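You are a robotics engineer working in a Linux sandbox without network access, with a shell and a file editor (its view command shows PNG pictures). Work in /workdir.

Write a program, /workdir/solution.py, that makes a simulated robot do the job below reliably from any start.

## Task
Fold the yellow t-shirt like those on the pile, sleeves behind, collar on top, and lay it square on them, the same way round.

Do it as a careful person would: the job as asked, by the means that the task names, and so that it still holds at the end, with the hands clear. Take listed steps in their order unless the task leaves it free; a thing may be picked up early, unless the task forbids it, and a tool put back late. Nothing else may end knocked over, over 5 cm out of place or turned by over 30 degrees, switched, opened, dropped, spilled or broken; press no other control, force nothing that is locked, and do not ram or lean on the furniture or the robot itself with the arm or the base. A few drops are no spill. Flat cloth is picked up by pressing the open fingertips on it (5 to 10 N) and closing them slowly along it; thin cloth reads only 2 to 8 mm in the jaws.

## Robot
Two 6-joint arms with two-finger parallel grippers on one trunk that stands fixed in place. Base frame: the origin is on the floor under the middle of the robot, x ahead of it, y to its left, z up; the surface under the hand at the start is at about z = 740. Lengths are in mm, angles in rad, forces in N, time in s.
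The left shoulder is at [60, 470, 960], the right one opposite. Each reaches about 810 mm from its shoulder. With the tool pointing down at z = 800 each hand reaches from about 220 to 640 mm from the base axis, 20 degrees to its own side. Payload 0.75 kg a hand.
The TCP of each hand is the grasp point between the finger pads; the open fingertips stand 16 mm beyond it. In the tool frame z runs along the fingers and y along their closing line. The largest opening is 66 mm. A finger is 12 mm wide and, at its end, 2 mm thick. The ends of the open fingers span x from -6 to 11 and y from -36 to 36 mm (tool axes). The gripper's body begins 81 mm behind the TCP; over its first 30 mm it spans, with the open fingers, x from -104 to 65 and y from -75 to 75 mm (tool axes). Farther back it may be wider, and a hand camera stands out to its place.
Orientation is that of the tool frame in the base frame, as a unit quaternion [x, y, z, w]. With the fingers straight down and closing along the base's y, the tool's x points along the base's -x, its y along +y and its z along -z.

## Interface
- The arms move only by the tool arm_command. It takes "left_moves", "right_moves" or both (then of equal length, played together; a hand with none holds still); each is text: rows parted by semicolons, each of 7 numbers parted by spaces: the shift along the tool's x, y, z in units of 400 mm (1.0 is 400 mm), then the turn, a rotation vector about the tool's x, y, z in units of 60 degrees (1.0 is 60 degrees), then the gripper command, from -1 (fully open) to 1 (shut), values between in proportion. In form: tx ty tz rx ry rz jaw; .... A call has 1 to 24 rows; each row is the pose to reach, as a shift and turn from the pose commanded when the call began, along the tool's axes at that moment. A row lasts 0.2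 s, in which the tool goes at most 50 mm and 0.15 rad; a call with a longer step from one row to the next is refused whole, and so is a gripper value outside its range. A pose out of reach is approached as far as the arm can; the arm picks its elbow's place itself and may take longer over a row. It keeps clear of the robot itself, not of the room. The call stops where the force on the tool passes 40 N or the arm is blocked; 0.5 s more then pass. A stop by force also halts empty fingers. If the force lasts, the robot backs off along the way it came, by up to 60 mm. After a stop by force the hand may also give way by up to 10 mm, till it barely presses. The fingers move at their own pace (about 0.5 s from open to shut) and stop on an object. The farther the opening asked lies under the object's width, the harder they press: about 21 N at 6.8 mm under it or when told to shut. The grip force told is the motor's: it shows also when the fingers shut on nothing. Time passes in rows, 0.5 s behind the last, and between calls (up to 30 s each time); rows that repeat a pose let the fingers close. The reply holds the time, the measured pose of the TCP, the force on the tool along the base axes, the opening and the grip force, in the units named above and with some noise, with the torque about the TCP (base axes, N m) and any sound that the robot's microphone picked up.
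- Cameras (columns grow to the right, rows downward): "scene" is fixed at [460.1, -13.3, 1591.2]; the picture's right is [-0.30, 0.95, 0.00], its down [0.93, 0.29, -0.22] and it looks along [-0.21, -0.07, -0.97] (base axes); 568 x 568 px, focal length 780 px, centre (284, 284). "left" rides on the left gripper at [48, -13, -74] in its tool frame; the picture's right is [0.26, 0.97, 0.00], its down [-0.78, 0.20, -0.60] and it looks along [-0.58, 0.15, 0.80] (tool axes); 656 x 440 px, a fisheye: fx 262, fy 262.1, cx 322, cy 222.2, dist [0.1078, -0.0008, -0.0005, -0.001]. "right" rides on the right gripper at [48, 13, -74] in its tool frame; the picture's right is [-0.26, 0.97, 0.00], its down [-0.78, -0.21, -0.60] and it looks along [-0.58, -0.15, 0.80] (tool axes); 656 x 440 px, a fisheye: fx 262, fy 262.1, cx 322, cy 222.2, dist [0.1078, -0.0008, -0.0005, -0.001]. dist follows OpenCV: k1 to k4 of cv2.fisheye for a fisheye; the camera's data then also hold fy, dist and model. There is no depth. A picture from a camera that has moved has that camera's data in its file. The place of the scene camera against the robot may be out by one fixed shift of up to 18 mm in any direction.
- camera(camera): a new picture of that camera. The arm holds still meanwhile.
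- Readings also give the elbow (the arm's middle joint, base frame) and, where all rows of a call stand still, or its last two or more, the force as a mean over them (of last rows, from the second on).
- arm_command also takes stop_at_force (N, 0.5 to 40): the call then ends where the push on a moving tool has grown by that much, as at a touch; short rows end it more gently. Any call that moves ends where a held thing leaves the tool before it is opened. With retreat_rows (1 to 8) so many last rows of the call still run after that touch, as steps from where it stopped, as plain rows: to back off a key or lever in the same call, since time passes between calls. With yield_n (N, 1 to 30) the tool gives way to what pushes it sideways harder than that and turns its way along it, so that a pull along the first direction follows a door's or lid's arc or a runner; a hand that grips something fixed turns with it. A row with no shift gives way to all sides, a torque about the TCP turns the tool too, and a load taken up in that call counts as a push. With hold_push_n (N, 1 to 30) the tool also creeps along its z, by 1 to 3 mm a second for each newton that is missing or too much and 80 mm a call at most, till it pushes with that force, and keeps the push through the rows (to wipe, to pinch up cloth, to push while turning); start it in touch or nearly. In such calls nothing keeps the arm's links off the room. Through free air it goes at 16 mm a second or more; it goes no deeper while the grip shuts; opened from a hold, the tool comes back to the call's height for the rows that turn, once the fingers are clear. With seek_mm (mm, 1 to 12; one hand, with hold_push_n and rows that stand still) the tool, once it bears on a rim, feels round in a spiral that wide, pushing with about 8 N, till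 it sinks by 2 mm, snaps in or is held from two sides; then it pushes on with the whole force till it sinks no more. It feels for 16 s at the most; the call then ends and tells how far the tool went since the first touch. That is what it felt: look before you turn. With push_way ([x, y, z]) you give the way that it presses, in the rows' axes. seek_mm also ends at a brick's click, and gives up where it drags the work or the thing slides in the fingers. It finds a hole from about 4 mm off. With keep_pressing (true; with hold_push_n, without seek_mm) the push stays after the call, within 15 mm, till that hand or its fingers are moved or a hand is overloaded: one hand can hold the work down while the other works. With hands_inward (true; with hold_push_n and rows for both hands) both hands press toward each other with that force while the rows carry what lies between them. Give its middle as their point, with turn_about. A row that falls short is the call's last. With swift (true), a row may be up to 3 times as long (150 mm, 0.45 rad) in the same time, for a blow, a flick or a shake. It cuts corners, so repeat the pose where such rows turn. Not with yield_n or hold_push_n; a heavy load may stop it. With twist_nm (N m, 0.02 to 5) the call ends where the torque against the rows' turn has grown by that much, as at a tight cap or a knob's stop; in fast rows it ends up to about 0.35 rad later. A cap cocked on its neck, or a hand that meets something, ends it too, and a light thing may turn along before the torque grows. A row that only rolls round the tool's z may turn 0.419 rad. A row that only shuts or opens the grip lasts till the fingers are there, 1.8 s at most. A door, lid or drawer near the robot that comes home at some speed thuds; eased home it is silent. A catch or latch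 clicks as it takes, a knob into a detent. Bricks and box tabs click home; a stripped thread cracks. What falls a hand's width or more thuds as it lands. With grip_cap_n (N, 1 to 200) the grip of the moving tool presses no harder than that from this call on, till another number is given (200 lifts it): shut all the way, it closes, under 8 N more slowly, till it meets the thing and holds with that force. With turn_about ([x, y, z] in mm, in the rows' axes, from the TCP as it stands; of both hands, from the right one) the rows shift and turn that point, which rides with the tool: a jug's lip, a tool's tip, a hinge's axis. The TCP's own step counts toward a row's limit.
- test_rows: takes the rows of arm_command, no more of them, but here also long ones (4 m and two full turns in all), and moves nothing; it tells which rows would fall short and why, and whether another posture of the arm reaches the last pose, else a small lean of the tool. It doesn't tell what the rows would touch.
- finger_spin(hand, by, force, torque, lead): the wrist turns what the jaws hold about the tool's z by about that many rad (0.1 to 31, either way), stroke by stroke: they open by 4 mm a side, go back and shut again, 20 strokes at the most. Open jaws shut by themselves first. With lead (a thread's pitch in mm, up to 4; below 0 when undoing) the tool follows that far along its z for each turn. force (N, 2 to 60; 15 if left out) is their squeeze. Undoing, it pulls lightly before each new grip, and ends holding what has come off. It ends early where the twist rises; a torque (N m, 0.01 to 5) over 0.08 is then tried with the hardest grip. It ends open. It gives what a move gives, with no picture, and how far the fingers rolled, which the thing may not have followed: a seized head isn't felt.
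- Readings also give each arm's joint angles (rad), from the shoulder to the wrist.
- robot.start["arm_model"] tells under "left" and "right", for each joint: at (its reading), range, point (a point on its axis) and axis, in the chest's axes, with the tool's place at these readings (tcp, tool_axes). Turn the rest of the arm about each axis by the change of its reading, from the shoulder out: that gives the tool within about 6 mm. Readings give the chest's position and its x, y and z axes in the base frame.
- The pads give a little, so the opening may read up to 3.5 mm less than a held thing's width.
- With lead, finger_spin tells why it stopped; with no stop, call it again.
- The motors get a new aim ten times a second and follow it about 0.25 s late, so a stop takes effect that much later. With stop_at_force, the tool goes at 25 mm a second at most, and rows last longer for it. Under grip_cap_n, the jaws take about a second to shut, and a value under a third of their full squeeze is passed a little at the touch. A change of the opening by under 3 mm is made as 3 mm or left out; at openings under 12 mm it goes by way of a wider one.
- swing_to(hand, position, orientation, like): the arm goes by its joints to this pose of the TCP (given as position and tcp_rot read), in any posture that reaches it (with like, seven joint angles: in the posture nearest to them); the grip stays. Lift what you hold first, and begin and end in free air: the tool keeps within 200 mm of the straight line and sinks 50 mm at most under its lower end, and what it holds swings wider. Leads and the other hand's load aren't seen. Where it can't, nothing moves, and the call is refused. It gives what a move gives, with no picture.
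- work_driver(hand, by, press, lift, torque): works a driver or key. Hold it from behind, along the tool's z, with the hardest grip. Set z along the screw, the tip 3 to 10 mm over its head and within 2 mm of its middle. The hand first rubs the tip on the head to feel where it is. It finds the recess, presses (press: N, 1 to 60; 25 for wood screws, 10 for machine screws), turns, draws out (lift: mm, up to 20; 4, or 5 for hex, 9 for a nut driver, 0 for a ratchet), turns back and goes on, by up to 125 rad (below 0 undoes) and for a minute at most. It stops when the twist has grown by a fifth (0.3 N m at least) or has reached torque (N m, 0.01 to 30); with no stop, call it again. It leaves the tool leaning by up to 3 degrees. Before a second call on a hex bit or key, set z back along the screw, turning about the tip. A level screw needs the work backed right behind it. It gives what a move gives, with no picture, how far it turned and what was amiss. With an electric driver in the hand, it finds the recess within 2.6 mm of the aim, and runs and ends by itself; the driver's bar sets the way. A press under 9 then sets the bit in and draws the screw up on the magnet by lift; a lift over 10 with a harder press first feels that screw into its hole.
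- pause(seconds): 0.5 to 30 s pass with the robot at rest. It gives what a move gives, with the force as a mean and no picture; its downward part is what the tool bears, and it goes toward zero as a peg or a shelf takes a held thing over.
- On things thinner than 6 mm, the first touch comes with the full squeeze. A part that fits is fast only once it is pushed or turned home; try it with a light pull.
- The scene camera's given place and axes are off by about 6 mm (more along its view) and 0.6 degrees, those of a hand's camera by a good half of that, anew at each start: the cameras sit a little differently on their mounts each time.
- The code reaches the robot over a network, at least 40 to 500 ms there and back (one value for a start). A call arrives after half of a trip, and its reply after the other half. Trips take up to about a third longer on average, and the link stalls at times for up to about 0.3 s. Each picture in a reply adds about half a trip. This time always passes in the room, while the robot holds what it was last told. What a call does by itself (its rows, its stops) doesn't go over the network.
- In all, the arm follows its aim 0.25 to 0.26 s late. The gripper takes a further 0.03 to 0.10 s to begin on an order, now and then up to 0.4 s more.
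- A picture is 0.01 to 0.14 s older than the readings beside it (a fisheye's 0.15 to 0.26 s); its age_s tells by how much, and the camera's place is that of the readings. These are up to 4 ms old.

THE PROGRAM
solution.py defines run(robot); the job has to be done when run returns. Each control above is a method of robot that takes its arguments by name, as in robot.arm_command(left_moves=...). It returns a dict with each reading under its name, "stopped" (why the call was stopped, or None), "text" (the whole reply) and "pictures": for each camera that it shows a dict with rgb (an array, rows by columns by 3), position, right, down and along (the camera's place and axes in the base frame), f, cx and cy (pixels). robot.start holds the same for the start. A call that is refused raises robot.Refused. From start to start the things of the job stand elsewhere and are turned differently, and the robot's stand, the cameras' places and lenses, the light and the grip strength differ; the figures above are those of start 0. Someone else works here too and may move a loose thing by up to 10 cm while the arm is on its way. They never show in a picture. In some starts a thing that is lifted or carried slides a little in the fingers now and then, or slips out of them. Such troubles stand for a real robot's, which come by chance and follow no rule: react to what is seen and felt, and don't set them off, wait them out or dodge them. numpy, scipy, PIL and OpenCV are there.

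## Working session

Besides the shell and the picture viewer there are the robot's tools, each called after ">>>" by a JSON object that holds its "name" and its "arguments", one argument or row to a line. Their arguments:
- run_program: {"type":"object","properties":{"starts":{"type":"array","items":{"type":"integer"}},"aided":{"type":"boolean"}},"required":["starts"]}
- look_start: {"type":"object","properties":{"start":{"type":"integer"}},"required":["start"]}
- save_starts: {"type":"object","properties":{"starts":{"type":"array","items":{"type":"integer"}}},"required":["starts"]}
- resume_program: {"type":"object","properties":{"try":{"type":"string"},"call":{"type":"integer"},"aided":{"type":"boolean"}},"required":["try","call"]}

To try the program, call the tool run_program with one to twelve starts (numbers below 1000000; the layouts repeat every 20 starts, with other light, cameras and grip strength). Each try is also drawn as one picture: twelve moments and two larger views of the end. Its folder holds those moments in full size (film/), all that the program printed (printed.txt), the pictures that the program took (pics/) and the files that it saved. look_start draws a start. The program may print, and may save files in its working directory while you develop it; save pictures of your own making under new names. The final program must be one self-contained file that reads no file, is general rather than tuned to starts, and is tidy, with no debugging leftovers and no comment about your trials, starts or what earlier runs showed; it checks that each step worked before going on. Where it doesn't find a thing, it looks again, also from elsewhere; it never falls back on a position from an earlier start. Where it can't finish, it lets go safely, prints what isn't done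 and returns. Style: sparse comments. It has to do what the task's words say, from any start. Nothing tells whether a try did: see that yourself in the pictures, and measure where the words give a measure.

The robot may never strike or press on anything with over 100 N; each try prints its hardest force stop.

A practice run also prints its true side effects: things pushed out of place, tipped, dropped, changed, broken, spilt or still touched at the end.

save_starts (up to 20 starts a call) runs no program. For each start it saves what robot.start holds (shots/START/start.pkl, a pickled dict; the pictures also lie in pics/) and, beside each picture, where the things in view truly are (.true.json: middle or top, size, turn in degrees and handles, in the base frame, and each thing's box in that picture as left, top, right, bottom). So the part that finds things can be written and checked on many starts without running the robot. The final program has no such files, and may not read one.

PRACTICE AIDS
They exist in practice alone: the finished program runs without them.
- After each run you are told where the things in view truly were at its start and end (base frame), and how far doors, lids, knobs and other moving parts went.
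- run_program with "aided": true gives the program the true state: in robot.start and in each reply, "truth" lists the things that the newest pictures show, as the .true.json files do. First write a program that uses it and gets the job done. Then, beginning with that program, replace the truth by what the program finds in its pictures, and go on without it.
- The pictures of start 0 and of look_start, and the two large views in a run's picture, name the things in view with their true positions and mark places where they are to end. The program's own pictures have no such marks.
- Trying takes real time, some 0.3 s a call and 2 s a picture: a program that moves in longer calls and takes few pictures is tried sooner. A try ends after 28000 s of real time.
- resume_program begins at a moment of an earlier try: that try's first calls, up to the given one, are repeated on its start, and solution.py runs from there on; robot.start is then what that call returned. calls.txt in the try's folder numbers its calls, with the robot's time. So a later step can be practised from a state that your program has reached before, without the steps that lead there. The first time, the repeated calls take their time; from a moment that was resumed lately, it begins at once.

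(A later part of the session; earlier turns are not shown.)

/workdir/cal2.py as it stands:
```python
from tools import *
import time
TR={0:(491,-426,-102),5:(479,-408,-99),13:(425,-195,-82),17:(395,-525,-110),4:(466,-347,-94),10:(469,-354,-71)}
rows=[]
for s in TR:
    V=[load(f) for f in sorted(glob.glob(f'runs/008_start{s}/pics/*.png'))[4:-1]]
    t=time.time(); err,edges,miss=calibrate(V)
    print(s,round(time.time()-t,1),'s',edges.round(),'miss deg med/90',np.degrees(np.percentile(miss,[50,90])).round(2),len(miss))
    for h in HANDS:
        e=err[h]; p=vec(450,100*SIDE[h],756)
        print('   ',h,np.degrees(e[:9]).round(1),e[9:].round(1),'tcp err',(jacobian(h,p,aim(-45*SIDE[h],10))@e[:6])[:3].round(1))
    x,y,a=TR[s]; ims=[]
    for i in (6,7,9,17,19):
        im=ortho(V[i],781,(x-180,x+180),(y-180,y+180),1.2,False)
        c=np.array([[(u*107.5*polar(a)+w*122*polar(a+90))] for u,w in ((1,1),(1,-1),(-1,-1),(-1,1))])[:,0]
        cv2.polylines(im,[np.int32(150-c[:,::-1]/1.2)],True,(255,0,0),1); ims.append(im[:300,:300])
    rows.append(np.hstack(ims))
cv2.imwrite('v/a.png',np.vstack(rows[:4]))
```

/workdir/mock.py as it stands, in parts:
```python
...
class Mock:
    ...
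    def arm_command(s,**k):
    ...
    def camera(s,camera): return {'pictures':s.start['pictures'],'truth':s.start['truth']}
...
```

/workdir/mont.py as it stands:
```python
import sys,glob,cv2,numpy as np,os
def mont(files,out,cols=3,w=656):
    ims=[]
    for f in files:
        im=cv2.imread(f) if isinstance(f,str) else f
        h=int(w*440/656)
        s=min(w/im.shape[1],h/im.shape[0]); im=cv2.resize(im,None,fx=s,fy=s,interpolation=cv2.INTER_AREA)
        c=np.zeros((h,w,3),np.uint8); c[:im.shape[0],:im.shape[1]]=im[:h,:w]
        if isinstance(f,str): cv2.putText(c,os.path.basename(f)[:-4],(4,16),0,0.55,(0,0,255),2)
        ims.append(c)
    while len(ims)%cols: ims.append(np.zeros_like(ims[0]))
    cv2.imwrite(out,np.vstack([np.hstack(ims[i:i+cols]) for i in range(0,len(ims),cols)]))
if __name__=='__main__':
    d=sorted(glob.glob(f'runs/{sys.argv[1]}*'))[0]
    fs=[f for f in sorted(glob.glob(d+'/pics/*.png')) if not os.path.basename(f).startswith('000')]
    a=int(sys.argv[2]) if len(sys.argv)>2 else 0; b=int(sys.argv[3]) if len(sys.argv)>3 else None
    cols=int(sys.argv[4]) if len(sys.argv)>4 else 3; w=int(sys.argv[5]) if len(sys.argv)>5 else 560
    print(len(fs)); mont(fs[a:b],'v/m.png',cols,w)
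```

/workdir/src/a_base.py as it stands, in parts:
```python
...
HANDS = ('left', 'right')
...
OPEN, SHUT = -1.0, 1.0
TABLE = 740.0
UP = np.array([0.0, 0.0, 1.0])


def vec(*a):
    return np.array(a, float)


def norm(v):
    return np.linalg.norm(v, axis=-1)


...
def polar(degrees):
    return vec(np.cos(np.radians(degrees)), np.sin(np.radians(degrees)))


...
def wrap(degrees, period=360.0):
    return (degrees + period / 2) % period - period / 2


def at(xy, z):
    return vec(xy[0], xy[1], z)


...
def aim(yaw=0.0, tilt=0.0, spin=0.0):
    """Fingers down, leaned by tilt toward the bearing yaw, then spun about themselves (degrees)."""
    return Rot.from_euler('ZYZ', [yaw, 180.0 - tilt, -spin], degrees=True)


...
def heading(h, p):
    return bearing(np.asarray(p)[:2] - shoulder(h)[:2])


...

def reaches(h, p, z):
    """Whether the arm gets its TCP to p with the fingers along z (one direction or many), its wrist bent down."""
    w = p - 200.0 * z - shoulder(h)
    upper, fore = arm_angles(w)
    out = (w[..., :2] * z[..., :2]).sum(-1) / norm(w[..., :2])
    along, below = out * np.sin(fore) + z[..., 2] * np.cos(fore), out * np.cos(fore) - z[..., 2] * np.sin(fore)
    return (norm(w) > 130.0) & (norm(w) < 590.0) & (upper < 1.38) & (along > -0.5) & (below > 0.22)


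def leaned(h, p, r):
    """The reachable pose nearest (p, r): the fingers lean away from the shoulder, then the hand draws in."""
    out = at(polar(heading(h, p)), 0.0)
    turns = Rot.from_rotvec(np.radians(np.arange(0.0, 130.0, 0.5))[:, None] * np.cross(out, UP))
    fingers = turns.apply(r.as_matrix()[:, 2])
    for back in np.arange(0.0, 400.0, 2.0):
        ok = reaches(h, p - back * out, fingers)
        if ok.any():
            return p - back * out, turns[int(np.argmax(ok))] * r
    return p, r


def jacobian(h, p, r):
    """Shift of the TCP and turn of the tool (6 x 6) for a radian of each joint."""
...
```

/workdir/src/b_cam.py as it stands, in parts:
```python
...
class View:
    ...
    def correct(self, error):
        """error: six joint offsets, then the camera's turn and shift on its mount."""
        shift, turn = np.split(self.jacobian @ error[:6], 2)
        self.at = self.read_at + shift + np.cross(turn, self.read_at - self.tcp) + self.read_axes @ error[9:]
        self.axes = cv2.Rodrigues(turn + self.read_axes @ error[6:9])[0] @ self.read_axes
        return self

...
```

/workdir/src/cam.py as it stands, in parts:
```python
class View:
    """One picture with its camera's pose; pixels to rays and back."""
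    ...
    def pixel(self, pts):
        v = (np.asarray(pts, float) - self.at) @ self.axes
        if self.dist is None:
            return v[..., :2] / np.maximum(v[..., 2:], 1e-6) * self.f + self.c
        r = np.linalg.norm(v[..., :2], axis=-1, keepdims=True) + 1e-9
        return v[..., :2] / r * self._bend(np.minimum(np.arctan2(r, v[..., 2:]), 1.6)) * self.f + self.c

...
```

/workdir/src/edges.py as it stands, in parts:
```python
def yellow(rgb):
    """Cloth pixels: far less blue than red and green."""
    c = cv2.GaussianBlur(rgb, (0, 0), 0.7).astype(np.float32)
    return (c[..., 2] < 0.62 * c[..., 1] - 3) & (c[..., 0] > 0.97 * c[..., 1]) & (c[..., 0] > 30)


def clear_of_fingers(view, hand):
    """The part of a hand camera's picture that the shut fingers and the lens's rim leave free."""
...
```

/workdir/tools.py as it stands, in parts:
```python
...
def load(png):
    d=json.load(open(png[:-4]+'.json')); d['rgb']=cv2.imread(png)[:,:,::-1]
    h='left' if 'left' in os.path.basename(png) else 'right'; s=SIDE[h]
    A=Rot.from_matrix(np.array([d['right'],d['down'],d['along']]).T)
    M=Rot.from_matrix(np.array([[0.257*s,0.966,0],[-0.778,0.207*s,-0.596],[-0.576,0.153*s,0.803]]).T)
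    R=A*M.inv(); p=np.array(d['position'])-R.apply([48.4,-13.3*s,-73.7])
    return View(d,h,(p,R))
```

View /workdir/runs/007_start12/film.png

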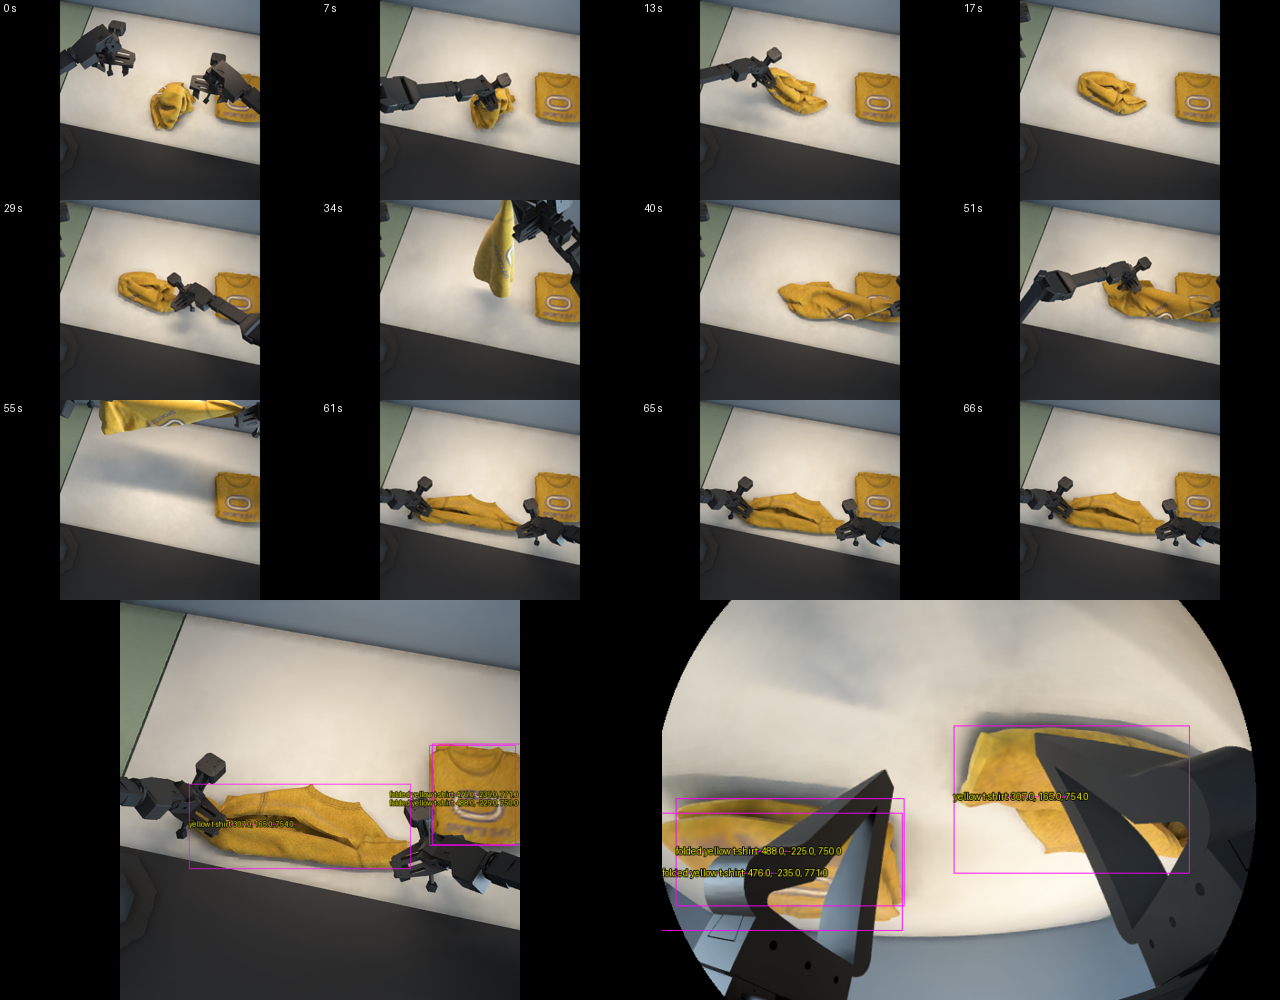

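```bash
cd /workdir; python3 -c "
from mont import mont
import glob
fs=[]
for s in (3,17,18):
    f=sorted(glob.glob(f'runs/007_start{s}/pics/*.png')); fs+=f[-3:]
mont(fs,'v/m.png',3,600)"; grep -h -A1 -E 'spread|laid3' runs/007_start*/log.txt | cut -c1-200 | head -30
```

```text
[54.6 281s] spread | l [ 558  320 1193] d[ -2 -10  -7] F[-7 -2 -8] w7.1 | r [ 555 -126 1202] d[-5  4  2] F[-11  -5 -10] w5.3
     own [[584, 224, 1133], [583, 378, 1058], [573, 325, 1175], [562, -125, 1196]] neck [638, 91, 1066] open 0.25 top 1213.0
[56.9 296s] spread | l [ 561  332 1192] d[  1 -18  -8] F[ 10 -11   6] w7.4 | r [ 551 -135 1196] d[-9 15 -4] F[-11   1 -10] w4.0
     own [[580, 230, 1139], [588, 387, 1055], [575, 337, 1173], [557, -133, 1190]] neck [628, 91, 1069] open 0.25 top 1206.0
[60.8 318s] laid3 | l [289 341 787] d[ 9 -9  7] F[  5 -10   6] w6.8 | r [ 283 -127  793] d[ 3 13 13] F[ 2 11  4] w4.0
     own [[322, 239, 770], [361, 407, 742], [296, 349, 769], [287, -126, 784]] neck [392, 99, 742] open 0.33 top 794.0
--
[55.6 298s] spread | l [ 558  330 1201] d[-2  0  1] F[-10   2  -9] w4.3 | r [ 553 -137 1216] d[-7 -7 16] F[-12  -8 -10] w3.9
     own [[532, -109, 863], [576, 228, 825], [568, 326, 1186], [556, -138, 1195]] neck [603, 86, 1104] open 0.17 top 1229.0
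[57.5 306s] spread | l [ 562  346 1197] d[ 2 -4 -3] F[ 7 -4  6] w4.7 | r [ 553 -154 1213] d[-7 -4 13] F[-12  -6 -11] w3.9
     own [[545, -99, 868], [571, 232, 836], [572, 343, 1182], [555, -156, 1192]] neck [608, 88, 1122] open 0.16 top 1225.0
[61.2 323s] laid3 | l [284 346 786] d[ 4 -4  6] F[ 2 -2  4] w4.3 | r [ 284 -135  799] d[ 4  5 19] F[2 2 3] w3.9
     own [[612, -79, 742], [550, 236, 742], [286, 344, 768], [276, -140, 780]] neck [384, 103, 746] open 0.68 top 807.0
--
[50.3 280s] spread | l [ 557  320 1200] d[ -3 -10   0] F[-10  -4  -8] w8.3 | r [ 552 -121 1200] d[-8  9  0] F[-12  -4 -10] w2.9
     own [[585, 243, 1148], [563, 344, 1042], [557, 322, 1186], [557, -122, 1189]] neck [639, 122, 1079] open 0.26 top 1217.0
[51.9 294s] spread | l [ 559  331 1196] d[ -1 -19  -4] F[  5 -11   4] w8.6 | r [ 547 -130 1200] d[-13  20   0] F[-11   2  -8] w3.1
     own [[581, 251, 1145], [560, 347, 1037], [560, 332, 1182], [551, -131, 1189]] neck [620, 120, 1080] open 0.23 top 1212.0
[55.5 324s] laid3 | l [288 339 789] d[  8 -11   9] F[  4 -14   4] w8.6 | r [ 282 -122  793] d[ 2 18 13] F[ 2 16  4] w3.1
     own [[332, 255, 752], [366, 372, 742], [282, 343, 774], [290, -132, 787]] neck [391, 118, 742] open 0.35 top 796.0
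--
[41.9 217s] spread | l [ 558  333 1203] d[-2  3  3] F[-8  2 -6] w0.0 | r [ 554 -137 1219] d[-6 -7 19] F[-12  -8 -11] w4.2
     own [[657, -133, 863], [508, -44, 742], [609, -78, 741], [555, -139, 1194]] neck [603, -186, 972] open 0.12 top 1223.0
[43.6 227s] spread | l [ 563  352 1201] d[3 2 1] F[ 4 -1  3] w0.0 | r [ 555 -154 1213] d[-5 -4 13] F[-3 -2 -4] w4.2
     own [[649, -161, 856], [509, -45, 742], [611, -85, 741], [555, -157, 1189]] neck [598, -203, 965] open 0.12 top 1217.0
[47.5 252s] laid3 | l [285 347 784] d[ 5 -3  4] F[1 0 4] w0.0 | r [ 287 -132  801] d[ 7  8 21] F[1 1 3] w4.0
     own [[638, -128, 762], [444, -51, 742], [542, -83, 741], [281, -142, 784]] neck [552, -176, 796] open 0.21 top 808.0
```

View /workdir/v/m.png

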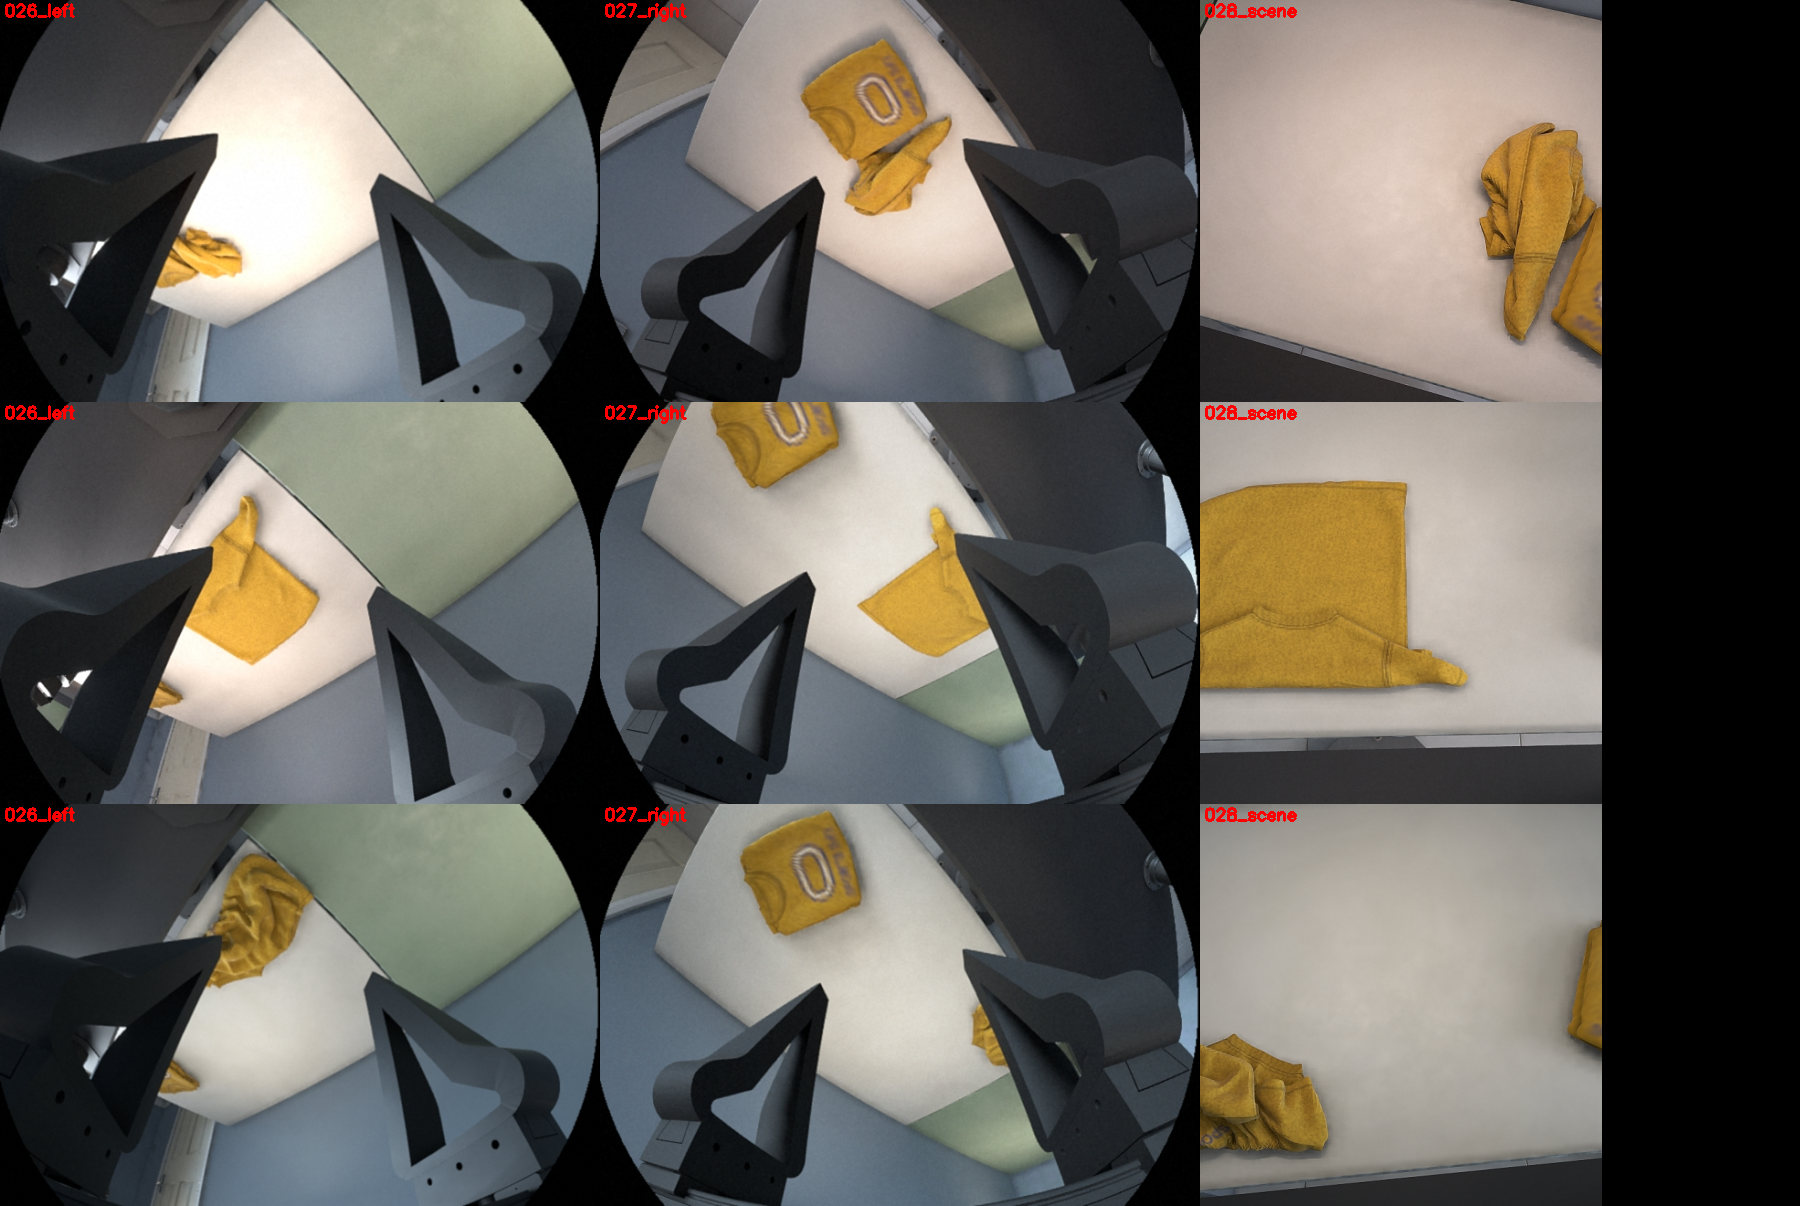

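```bash
cd /workdir; for s in 12 18; do tail -n 8 runs/007_start$s/log.txt | cut -c1-260; echo; tail -n 8 runs/007_start$s/calls.txt | cut -c1-200; done
```

```text
[56.9 296s] spread | l [ 561  332 1192] d[  1 -18  -8] F[ 10 -11   6] w7.4 | r [ 551 -135 1196] d[-9 15 -4] F[-11   1 -10] w4.0
     own [[580, 230, 1139], [588, 387, 1055], [575, 337, 1173], [557, -133, 1190]] neck [628, 91, 1069] open 0.25 top 1206.0
[60.8 318s] laid3 | l [289 341 787] d[ 9 -9  7] F[  5 -10   6] w6.8 | r [ 283 -127  793] d[ 3 13 13] F[ 2 11  4] w4.0
     own [[322, 239, 770], [361, 407, 742], [296, 349, 769], [287, -126, 784]] neck [392, 99, 742] open 0.33 top 794.0
   odd {'right hand out of reach, approached as far as the arm can': "row 1 (row 1: the arm can't take that pose from this posture; short by 0.0 mm and 0.07 rad)"}
STOP None {'left': (array([289., 339., 787.]), array([ 300.,  450., 1200.])), 'right': (array([ 281., -122.,  794.]), array([ 300., -300., 1200.]))}
[63.6 334s] free | l [289 339 787] d[0 0 0] F[ 0 -1  0] w66.0 | r [ 281 -122  794] d[0 0 0] F[-2  0 -1] w65.7
     own [[332, 214, 768], [346, 394, 742], [308, 328, 772], [332, -98, 747]] neck [406, 80, 742] open 0.37 top 789.0

15 54.6 s arm_command
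16 55.0 s camera
17 56.9 s arm_command
18 60.8 s arm_command
19 63.6 s arm_command
20 64.0 s camera
21 64.7 s camera
22 65.2 s camera
[50.3 280s] spread | l [ 557  320 1200] d[ -3 -10   0] F[-10  -4  -8] w8.3 | r [ 552 -121 1200] d[-8  9  0] F[-12  -4 -10] w2.9
     own [[585, 243, 1148], [563, 344, 1042], [557, 322, 1186], [557, -122, 1189]] neck [639, 122, 1079] open 0.26 top 1217.0
[51.9 294s] spread | l [ 559  331 1196] d[ -1 -19  -4] F[  5 -11   4] w8.6 | r [ 547 -130 1200] d[-13  20   0] F[-11   2  -8] w3.1
     own [[581, 251, 1145], [560, 347, 1037], [560, 332, 1182], [551, -131, 1189]] neck [620, 120, 1080] open 0.23 top 1212.0
[55.5 324s] laid3 | l [288 339 789] d[  8 -11   9] F[  4 -14   4] w8.6 | r [ 282 -122  793] d[ 2 18 13] F[ 2 16  4] w3.1
     own [[332, 255, 752], [366, 372, 742], [282, 343, 774], [290, -132, 787]] neck [391, 118, 742] open 0.35 top 796.0
[60.1 345s] free | l [ 298  453 1199] d[-2  3 -1] F[-5  0 -7] w65.5 | r [ 296 -302 1200] d[-4 -2  0] F[-5 -3 -8] w66.0
     own [[329, 266, 750], [365, 386, 742], [287, 354, 765], [321, 74, 759]] neck [388, 135, 742] open 0.33 top 806.0

15 50.3 s arm_command
16 50.5 s camera
17 51.9 s arm_command
18 55.5 s arm_command
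19 60.1 s arm_command
20 60.2 s camera
21 60.3 s camera
22 60.5 s camera
```

View /workdir/runs/007_start18/film.png

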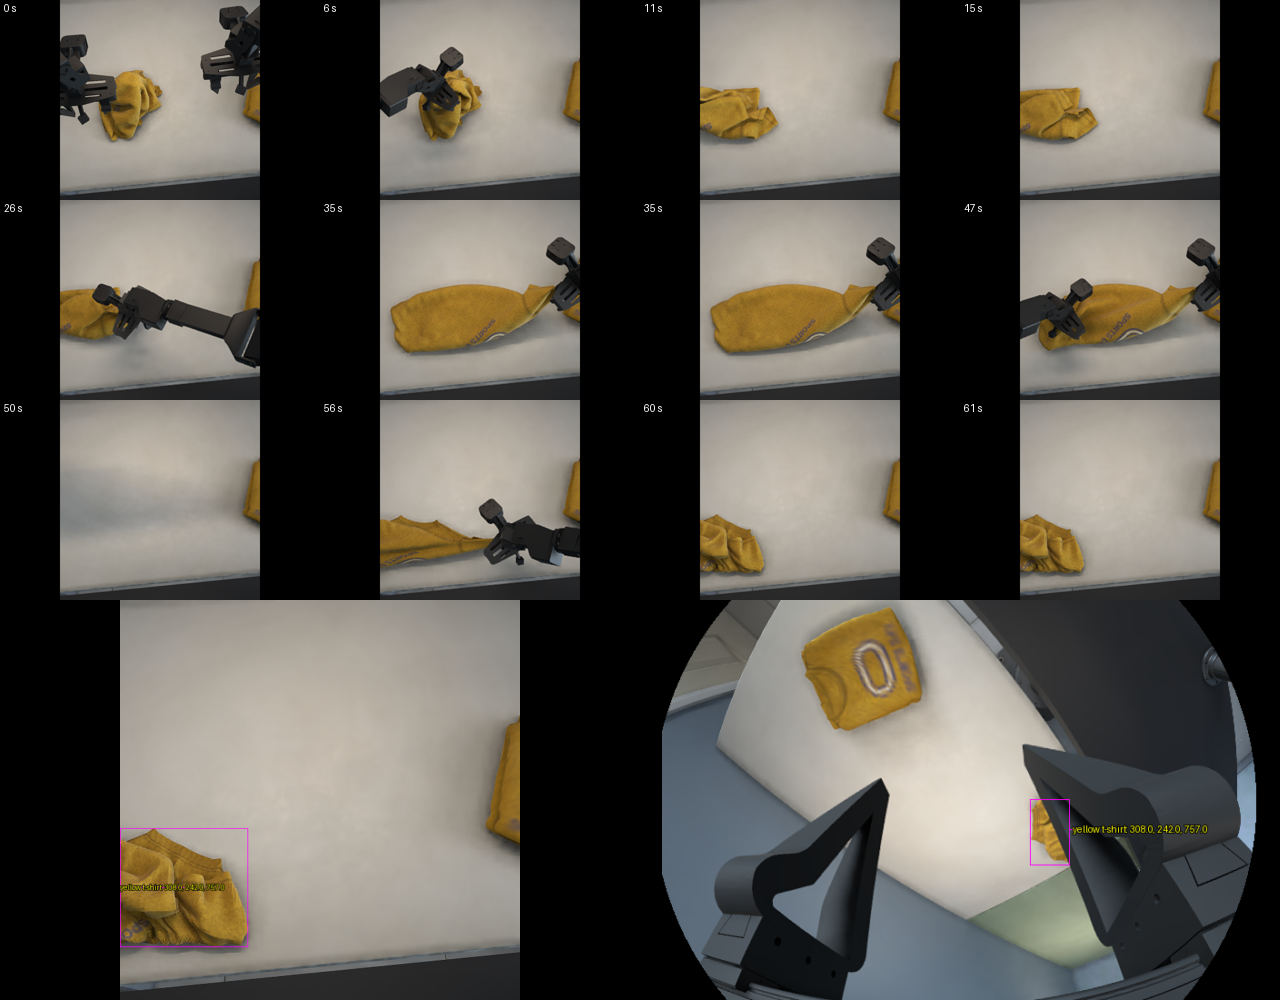

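```bash
cd /workdir; python3 -c "
import pickle,numpy as np
s=pickle.load(open('shots/12/start.pkl','rb'))
m=s['arm_model']['right']
print(type(m), m.keys() if isinstance(m,dict) else len(m))
print(str(m)[:1500])
print([k for k in s if k not in ('pictures','arm_model','text')])
print({k:v for k,v in s.items() if 'allow' in k})
"; cat runs/008_start13/log.txt | cut -c1-200 | grep -v shot | head -12; python3 cal2.py | grep -v '^  '
```

```text
<class 'dict'> dict_keys(['at', 'range', 'point', 'axis', 'slides', 'tcp', 'tool_axes'])
{'at': [0.93951, 0.45152, 0.0, 1.19869, -0.00105, 1.50308, 0.93916], 'range': [[-3.05433, 3.05433], [-1.81514, 1.22173], [0.0, 0.0], [0.03491, 3.10669], [-3.05433, 3.05433], [-1.8326, 2.19911], [-3.05433, 3.05433]], 'point': [[60.0, -470.0, -48.1], [60.0, -470.0, 0.0], [60.0, -470.0, 0.0], [168.9, -321.1, 244.0], [286.6, -160.1, 228.1], [345.4, -79.7, 220.2], [344.8, -80.7, 115.4]], 'axis': [[0.0, 0.0, 1.0], [-0.8072, 0.5902, 0.0], [0.0, 0.0, 0.0], [-0.8072, 0.5902, 0.0], [0.5884, 0.8047, -0.0793], [-0.8073, 0.5902, -0.001], [-0.0061, -0.01, -0.9999]], 'slides': [False, False, False, False, False, False, False], 'tcp': [344.3, -81.7, 20.4], 'tool_axes': [[-1.0, 0.0005, 0.0053], [0.0005, 1.0, -0.01], [-0.0053, -0.01, -0.9999]]}
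['stopped', 'clock', 'left_position', 'left_tcp_rot', 'left_contact_force', 'left_moment', 'left_grip_width', 'left_grip_force', 'left_joint angles', 'left_elbow', 'right_position', 'right_tcp_rot', 'right_contact_force', 'right_moment', 'right_grip_width', 'right_grip_force', 'right_joint angles', 'right_elbow', 'chest position', 'chest axes']
{}
[3.7 3s] (380, 330, 1230) | l [ 378  331 1232] d[-2  1  2] F[-5  0 -4] w0.0 | r [ 376 -335 1232] d[-4 -5  2] F[-7 -1 -8] w0.0
     own [[365, 218, 742], [440, 239, 741], [465, 119, 741], [382, 287, 743]] neck [540, 168, 742] open 0.17 top 868.0
[6.1 10s] (300, 380, 1250) | l [ 305  379 1250] d[ 5 -1  0] F[ 7 -1  8] w0.0 | r [ 302 -384 1248] d[ 2 -4 -2] F[6 2 8] w0.0
     own [[365, 218, 742], [440, 239, 741], [465, 119, 741], [382, 287, 743]] neck [540, 168, 742] open 0.17 top 868.0
[8.8 14s] (430, 300, 1150) | l [ 428  302 1152] d[-2  2  2] F[-9  4 -7] w0.0 | r [ 426 -305 1153] d[-4 -5  3] F[-8 -3 -7] w0.0
     own [[365, 218, 742], [440, 239, 741], [465, 119, 741], [382, 287, 743]] neck [540, 168, 742] open 0.17 top 868.0
[12.2 18s] (300, 200, 1150) | l [ 303  197 1144] d[ 3 -3 -6] F[ 3 -3  0] w0.0 | r [ 301 -199 1147] d[ 1  1 -3] F[5 4 3] w0.0
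     own [[365, 218, 742], [440, 239, 741], [465, 119, 741], [382, 287, 743]] neck [540, 168, 742] open 0.17 top 868.0
[14.8 23s] (260, 300, 1250) | l [ 262  296 1244] d[ 2 -4 -6] F[-1 -2 -6] w0.0 | r [ 260 -300 1247] d[ 0  0 -3] F[ 0  0 -5] w0.0
     own [[365, 218, 742], [440, 239, 741], [465, 119, 741], [382, 287, 743]] neck [540, 168, 742] open 0.17 top 868.0
[18.1 27s] (450, 200, 1000) | l [ 446  202 1001] d[-4  2  1] F[-9  5 -3] w0.0 | r [ 446 -202 1004] d[-4 -2  4] F[-8 -5 -3] w0.0
     own [[365, 218, 742], [440, 239, 741], [465, 119, 741], [382, 287, 743]] neck [540, 168, 742] open 0.17 top 868.0
0 4.1 s [ 199.  892.  416. -500.] miss deg med/90 [0.02 0.11] 60
5 5.1 s [ 199.  896.  514. -620.] miss deg med/90 [0.02 0.09] 82
13 4.5 s [ 212.  847.  610. -518.] miss deg med/90 [0.02 0.06] 72
17 4.9 s [ 208.  897.  413. -721.] miss deg med/90 [0.02 0.07] 84
4 4.2 s [ 245.  947.  565. -576.] miss deg med/90 [0.02 0.11] 60
10 3.6 s [ 195.  850.  462. -500.] miss deg med/90 [0.02 0.06] 62
```

```bash
cd /workdir; mkdir -p old; mv src/cam.py src/edges.py src/core0.py cal1.py old/
cat > src/c_arms.py <<'EOF'


# ---------------------------------------------------------------- moving

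class Trouble(Exception):
    """A step did not work out."""


class Arms:
    """Moves both hands along true poses, allowing for the calibrated joint offsets."""

    def __init__(self, robot):
        self.robot, self.now = robot, robot.start
        self.error = {h: np.zeros(12) for h in HANDS}
        self.sent = {h: self.read(h) for h in HANDS}
        self.wish = dict(self.sent)
        self.jaw = {h: OPEN if self.width(h) > 30 else SHUT for h in HANDS}

    def read(self, h):
        return vec(*self.now[h + '_position']), Rot.from_quat(self.now[h + '_tcp_rot'])

    def true(self, h):
        p, r = self.read(h)
        shift, turn = np.split(jacobian(h, p, r) @ self.error[h][:6], 2)
        return p + shift, Rot.from_rotvec(turn) * r

    def tip(self, h):
        p, r = self.true(h)
        return p + r.apply(TIP * UP)

    def width(self, h):
        return self.now[h + '_grip_width']

    def holds(self, h):
        return self.jaw[h] == SHUT and self.width(h) > 0.7

    def lag(self, h):
        return self.sent[h][0] - self.read(h)[0]

    def order(self, h, tip, r):
        """The pose to command so that the fingertips come to tip, or as near as they can."""
        lean = r
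        for _ in range(2):
            p, lean = leaned(h, tip - lean.apply(TIP * UP), r)
        shift, turn = np.split(jacobian(h, p, lean) @ self.error[h][:6], 2)
        return leaned(h, p - shift, Rot.from_rotvec(-turn) * lean, 1.0)

    def plan(self, ways, step):
        """Rows for ways of equal length; a way's points are (fingertips' place, orientation, jaw), None for unchanged."""
        wish = {h: (self.wish[h][0], self.wish[h][1], self.jaw[h]) for h in ways}
        last = {h: (*self.sent[h], self.jaw[h]) for h in ways}
        rows = []
        for points in zip(*ways.values()):
            to = {h: tuple(old if new is None else new for new, old in zip((*point, None, None), wish[h]))
                  for h, point in zip(ways, points)}
            for mid in between(wish, to, step, 0.13):
                mid = {h: (*self.order(h, p, r), jaw) for h, (p, r, jaw) in mid.items()}
                rows += between(last, mid, 49.0, 0.148)
                last = mid
            wish = to
        return rows, wish

    def play(self, rows, **options):
        """Send rows; False if a call was stopped or fell short."""
        for first in range(0, len(rows), 24):
            part, moves = rows[first:first + 24], {}
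            for h in part[0]:
                p0, r0 = self.sent[h]
                numbers = [(*r0.inv().apply(p - p0) / 400, *(r0.inv() * r).as_rotvec() * 3 / np.pi, jaw) for p, r, jaw in (row[h] for row in part)]
                moves[h + '_moves'] = ';'.join(' '.join(f'{n:.5f}' for n in row) for row in numbers)
            self.now = self.robot.arm_command(**moves, **options)
            note_reply(self)  #dev
            if self.now['stopped'] or any('out of reach' in key and value for key, value in self.now.items()):
                for h in part[0]:
                    self.sent[h], self.wish[h] = self.read(h), (self.tip(h), self.true(h)[1])
                return False
            for h, (p, r, self.jaw[h]) in part[-1].items():
                self.sent[h] = (p, r)
        return True

    def go(self, ways, step=45.0, rest=0, **options):
        ways = {h: way if isinstance(way, list) else [way] for h, way in ways.items()}
        rows, wish = self.plan(ways, step)
        if not self.play(rows + rows[-1:] * rest, **options):
            return False
        self.wish.update({h: wish[h][:2] for h in ways})
        return True

    def must(self, ways, step=45.0, rest=0):
        """Like go; after a hitch it heads for the way's end once more."""
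        if self.go(ways, step, rest):
            return
        ends = {h: tuple(next((point[k] for point in way[::-1] if len(point) > k and point[k] is not None), None) for k in range(3))
                for h, way in ((h, way if isinstance(way, list) else [way]) for h, way in ways.items())}
        if self.now['stopped'] and self.pushed(ways) or not self.go(ends, step, rest):
            raise Trouble('an arm did not get to its place')

    def pushed(self, hands):
        return 'force' in str(self.now['stopped']) or 'block' in str(self.now['stopped'])

    def view(self, h):
        pic = self.robot.camera(camera=h)['pictures'][h]
        return View(pic, h, self.read(h)).correct(self.error[h])


def between(a, b, step, turn):
    """Even steps from the hands' poses a to their poses b."""
    turns = {h: (a[h][1].inv() * b[h][1]).as_rotvec() for h in a}
    n = max(1, int(np.ceil(max(max(norm(b[h][0] - a[h][0]) / step, norm(turns[h]) / turn) for h in a))))
    return [{h: (a[h][0] + (b[h][0] - a[h][0]) * s, a[h][1] * Rot.from_rotvec(turns[h] * s), b[h][2]) for h in a}
            for s in np.arange(1, n + 1) / n]


def jaw_for(opening):
    return 1.0 - opening / 33.0


def grip_pose(h, tip, facing=None, most=42.0):
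    """An orientation for pinching at tip with both fingertips level, facing (square to the closing line) as near as can be."""
    ahead = heading(h, tip)
    off = 0.0 if facing is None else wrap(facing - ahead, 180.0)
    for share in (1.0, 0.8, 0.6, 0.4, 0.2, 0.0):
        for tilt in np.arange(0.0, most + 1, 3.0):
            r = aim(ahead + off * share, tilt)
            z = r.apply(UP)
            if all(reaches(h, tip - TIP * z + dz * UP, z) for dz in (-12.0, 40.0)):
                return r
    return None
EOF
python3 - <<'EOF'
s=open('/workdir/src/a_base.py').read()
s=s.replace("TABLE = 740.0\n","TABLE = 740.0\nTIP = 16.0\n")
s=s.replace('''def reaches(h, p, z):''','''def reaches(h, p, z, dare=0.0):''')
s=s.replace('''(norm(w) < 590.0) & (upper < 1.38) & (along > -0.5) & (below > 0.22)''','''(norm(w) < 590.0 + 5 * dare) & (upper < 1.38 + 0.03 * dare) & (along > -0.5) & (below > 0.24 - 0.06 * dare)''')
s=s.replace("def leaned(h, p, r):","def leaned(h, p, r, dare=0.0):").replace("ok = reaches(h, p - back * out, fingers)","ok = reaches(h, p - back * out, fingers, dare)")
open('/workdir/src/a_base.py','w').write(s)
EOF
cat > src/d_map.py <<'EOF'


# ---------------------------------------------------------------- the table from above

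CELL = 3.0
CORNER = vec(120.0, -780.0)
GRID = CORNER + CELL * np.dstack(np.indices((285, 520)))


def disc(radius):
    n = int(radius / CELL)
    return (norm(np.dstack(np.indices((2 * n + 1,) * 2)) - n) <= n + 0.3).astype(np.uint8)


def morph(mask, operation, radius):
    return cv2.morphologyEx(mask.astype(np.uint8), operation, disc(radius)) > 0


def blobs(mask, least=2000.0):
    labels, n = ndimage.label(mask)
    parts = sorted((labels == k for k in range(1, n + 1)), key=lambda m: -m.sum())
    return [m for m in parts if m.sum() * CELL ** 2 > least]


def box(middle, angle, half_length, half_width):
    return np.array([middle + a * half_length * polar(angle) + b * half_width * polar(angle + 90) for a, b in ((1, 1), (1, -1), (-1, -1), (-1, 1))])


def from_above(views, z, hidden=None):
    """Where on the level z there is cloth in every view that shows the place; hidden: corners of a thing to leave out."""
    some, none = np.zeros((2, *GRID.shape[:2]), bool)
    for v in views:
        cloth, shown = yellow(v.rgb), clear_of_fingers(v)
        red = cv2.GaussianBlur(v.rgb[..., 0], (0, 0), 1.0)
        dark = ndimage.binary_opening((red < 0.3 * np.percentile(red[shown], 85)) & ~cloth, iterations=2)
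        shown = (shown & ~ndimage.binary_dilation(dark, iterations=3)).astype(np.uint8)
        if hidden is not None:
            cv2.fillConvexPoly(shown, cv2.convexHull(np.int32(v.pixel(hidden))), 0)
        px = np.float32(v.pixel(np.dstack([GRID, np.full(GRID.shape[:2], z)])))
        cloth, shown = (cv2.remap(np.float32(m), px, None, cv2.INTER_LINEAR) > 0.5 for m in (cloth, shown))
        some |= shown & cloth
        none |= shown & ~cloth
    return morph(ndimage.binary_fill_holes(morph(some & ~none, cv2.MORPH_CLOSE, 9.0)), cv2.MORPH_OPEN, 3.0)
EOF
cat > dev.py <<'EOF'


import time, pickle
T0 = time.time()
KNOWN = {'stopped', 'text', 'truth', 'pictures', 'clock', 'chest position', 'chest axes'} | {h + k for h in HANDS for k in ('_position', '_tcp_rot', '_contact_force', '_mean force', '_moment', '_grip_width', '_grip_force', '_joint angles', '_elbow', " joints allow a turn about the tool's z of")}
np.set_printoptions(linewidth=200, suppress=True, legacy='1.25')
RECORDS = []


def log(*a):
    with open('log.txt', 'a') as f:
        print(*a, file=f)


def note_reply(g):
    odd = {k: v for k, v in g.now.items() if k not in KNOWN and v}
    if odd or g.now['stopped']:
        log('   ODD', g.now['stopped'], str(odd)[:300])


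def truth_of(g, name='yellow t-shirt'):
    return [t for t in g.now.get('truth', []) if t['name'] == name]


def say(g, tag=''):
    s = f"[{g.now['clock']:.1f} {time.time()-T0:.0f}s] {tag}"
    for h in HANDS:
        f = g.now.get(h + '_mean force', g.now[h + '_contact_force'])
        s += f" | {h[0]} {np.round(g.tip(h)).astype(int)} d{np.round(-g.lag(h)).astype(int)} F{np.round(f).astype(int)} w{g.width(h)}"
    log(s)
    for t in truth_of(g):
        log('     own', np.array(t['own_corners']).astype(int).tolist(), 'neck', np.array(t['neck']).astype(int).tolist(), 'open', t['lies_open'], 'top', t['top_z'])


def record(g, tag, views, mask, z=744.0, **extra):
    acc, n = np.zeros((*GRID.shape[:2], 3), np.float32), np.zeros(GRID.shape[:2], np.float32)
    for v in views:
        px = np.float32(v.pixel(np.dstack([GRID, np.full(GRID.shape[:2], z)])))
        w = cv2.remap(np.float32(clear_of_fingers(v)), px, None, cv2.INTER_LINEAR) / (1 + (norm(GRID - v.at[:2]) / 300) ** 8)
        acc += cv2.remap(v.rgb, px, None, cv2.INTER_LINEAR) * w[..., None]
        n += w
    RECORDS.append(dict(tag=tag, clock=g.now['clock'], mask=mask, rgb=np.uint8(acc / (n[..., None] + 1e-12)), truth=g.now.get('truth', []),
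                        views=[dict(v.__dict__) for v in views], error=g.error, marks=[], **extra))
    flush()


def mark(*pts):
    if RECORDS:
        RECORDS[-1]['marks'] += [np.array(p) for p in pts]
        flush()


def flush():
    with open(f'rec{len(RECORDS) - 1:03d}.pkl', 'wb') as f:
        pickle.dump(RECORDS[-1], f)
EOF
cat > build.py <<'EOF'
import sys,glob,re
# build.py final | build.py dev [exp file]
parts=[open(f).read() for f in sorted(glob.glob('/workdir/src/[a-z]_*.py'))]
s=''.join(parts)
if sys.argv[1]=='final':
    s=''.join(l for l in s.splitlines(True) if not l.rstrip().endswith('#dev'))
else:
    s+=open('/workdir/dev.py').read()
    for f in sys.argv[2:]: s+=open(f).read()
open('/workdir/solution.py','w').write(s)
print(len(s.splitlines()),'lines')
EOF
```

```text
(no output)
```

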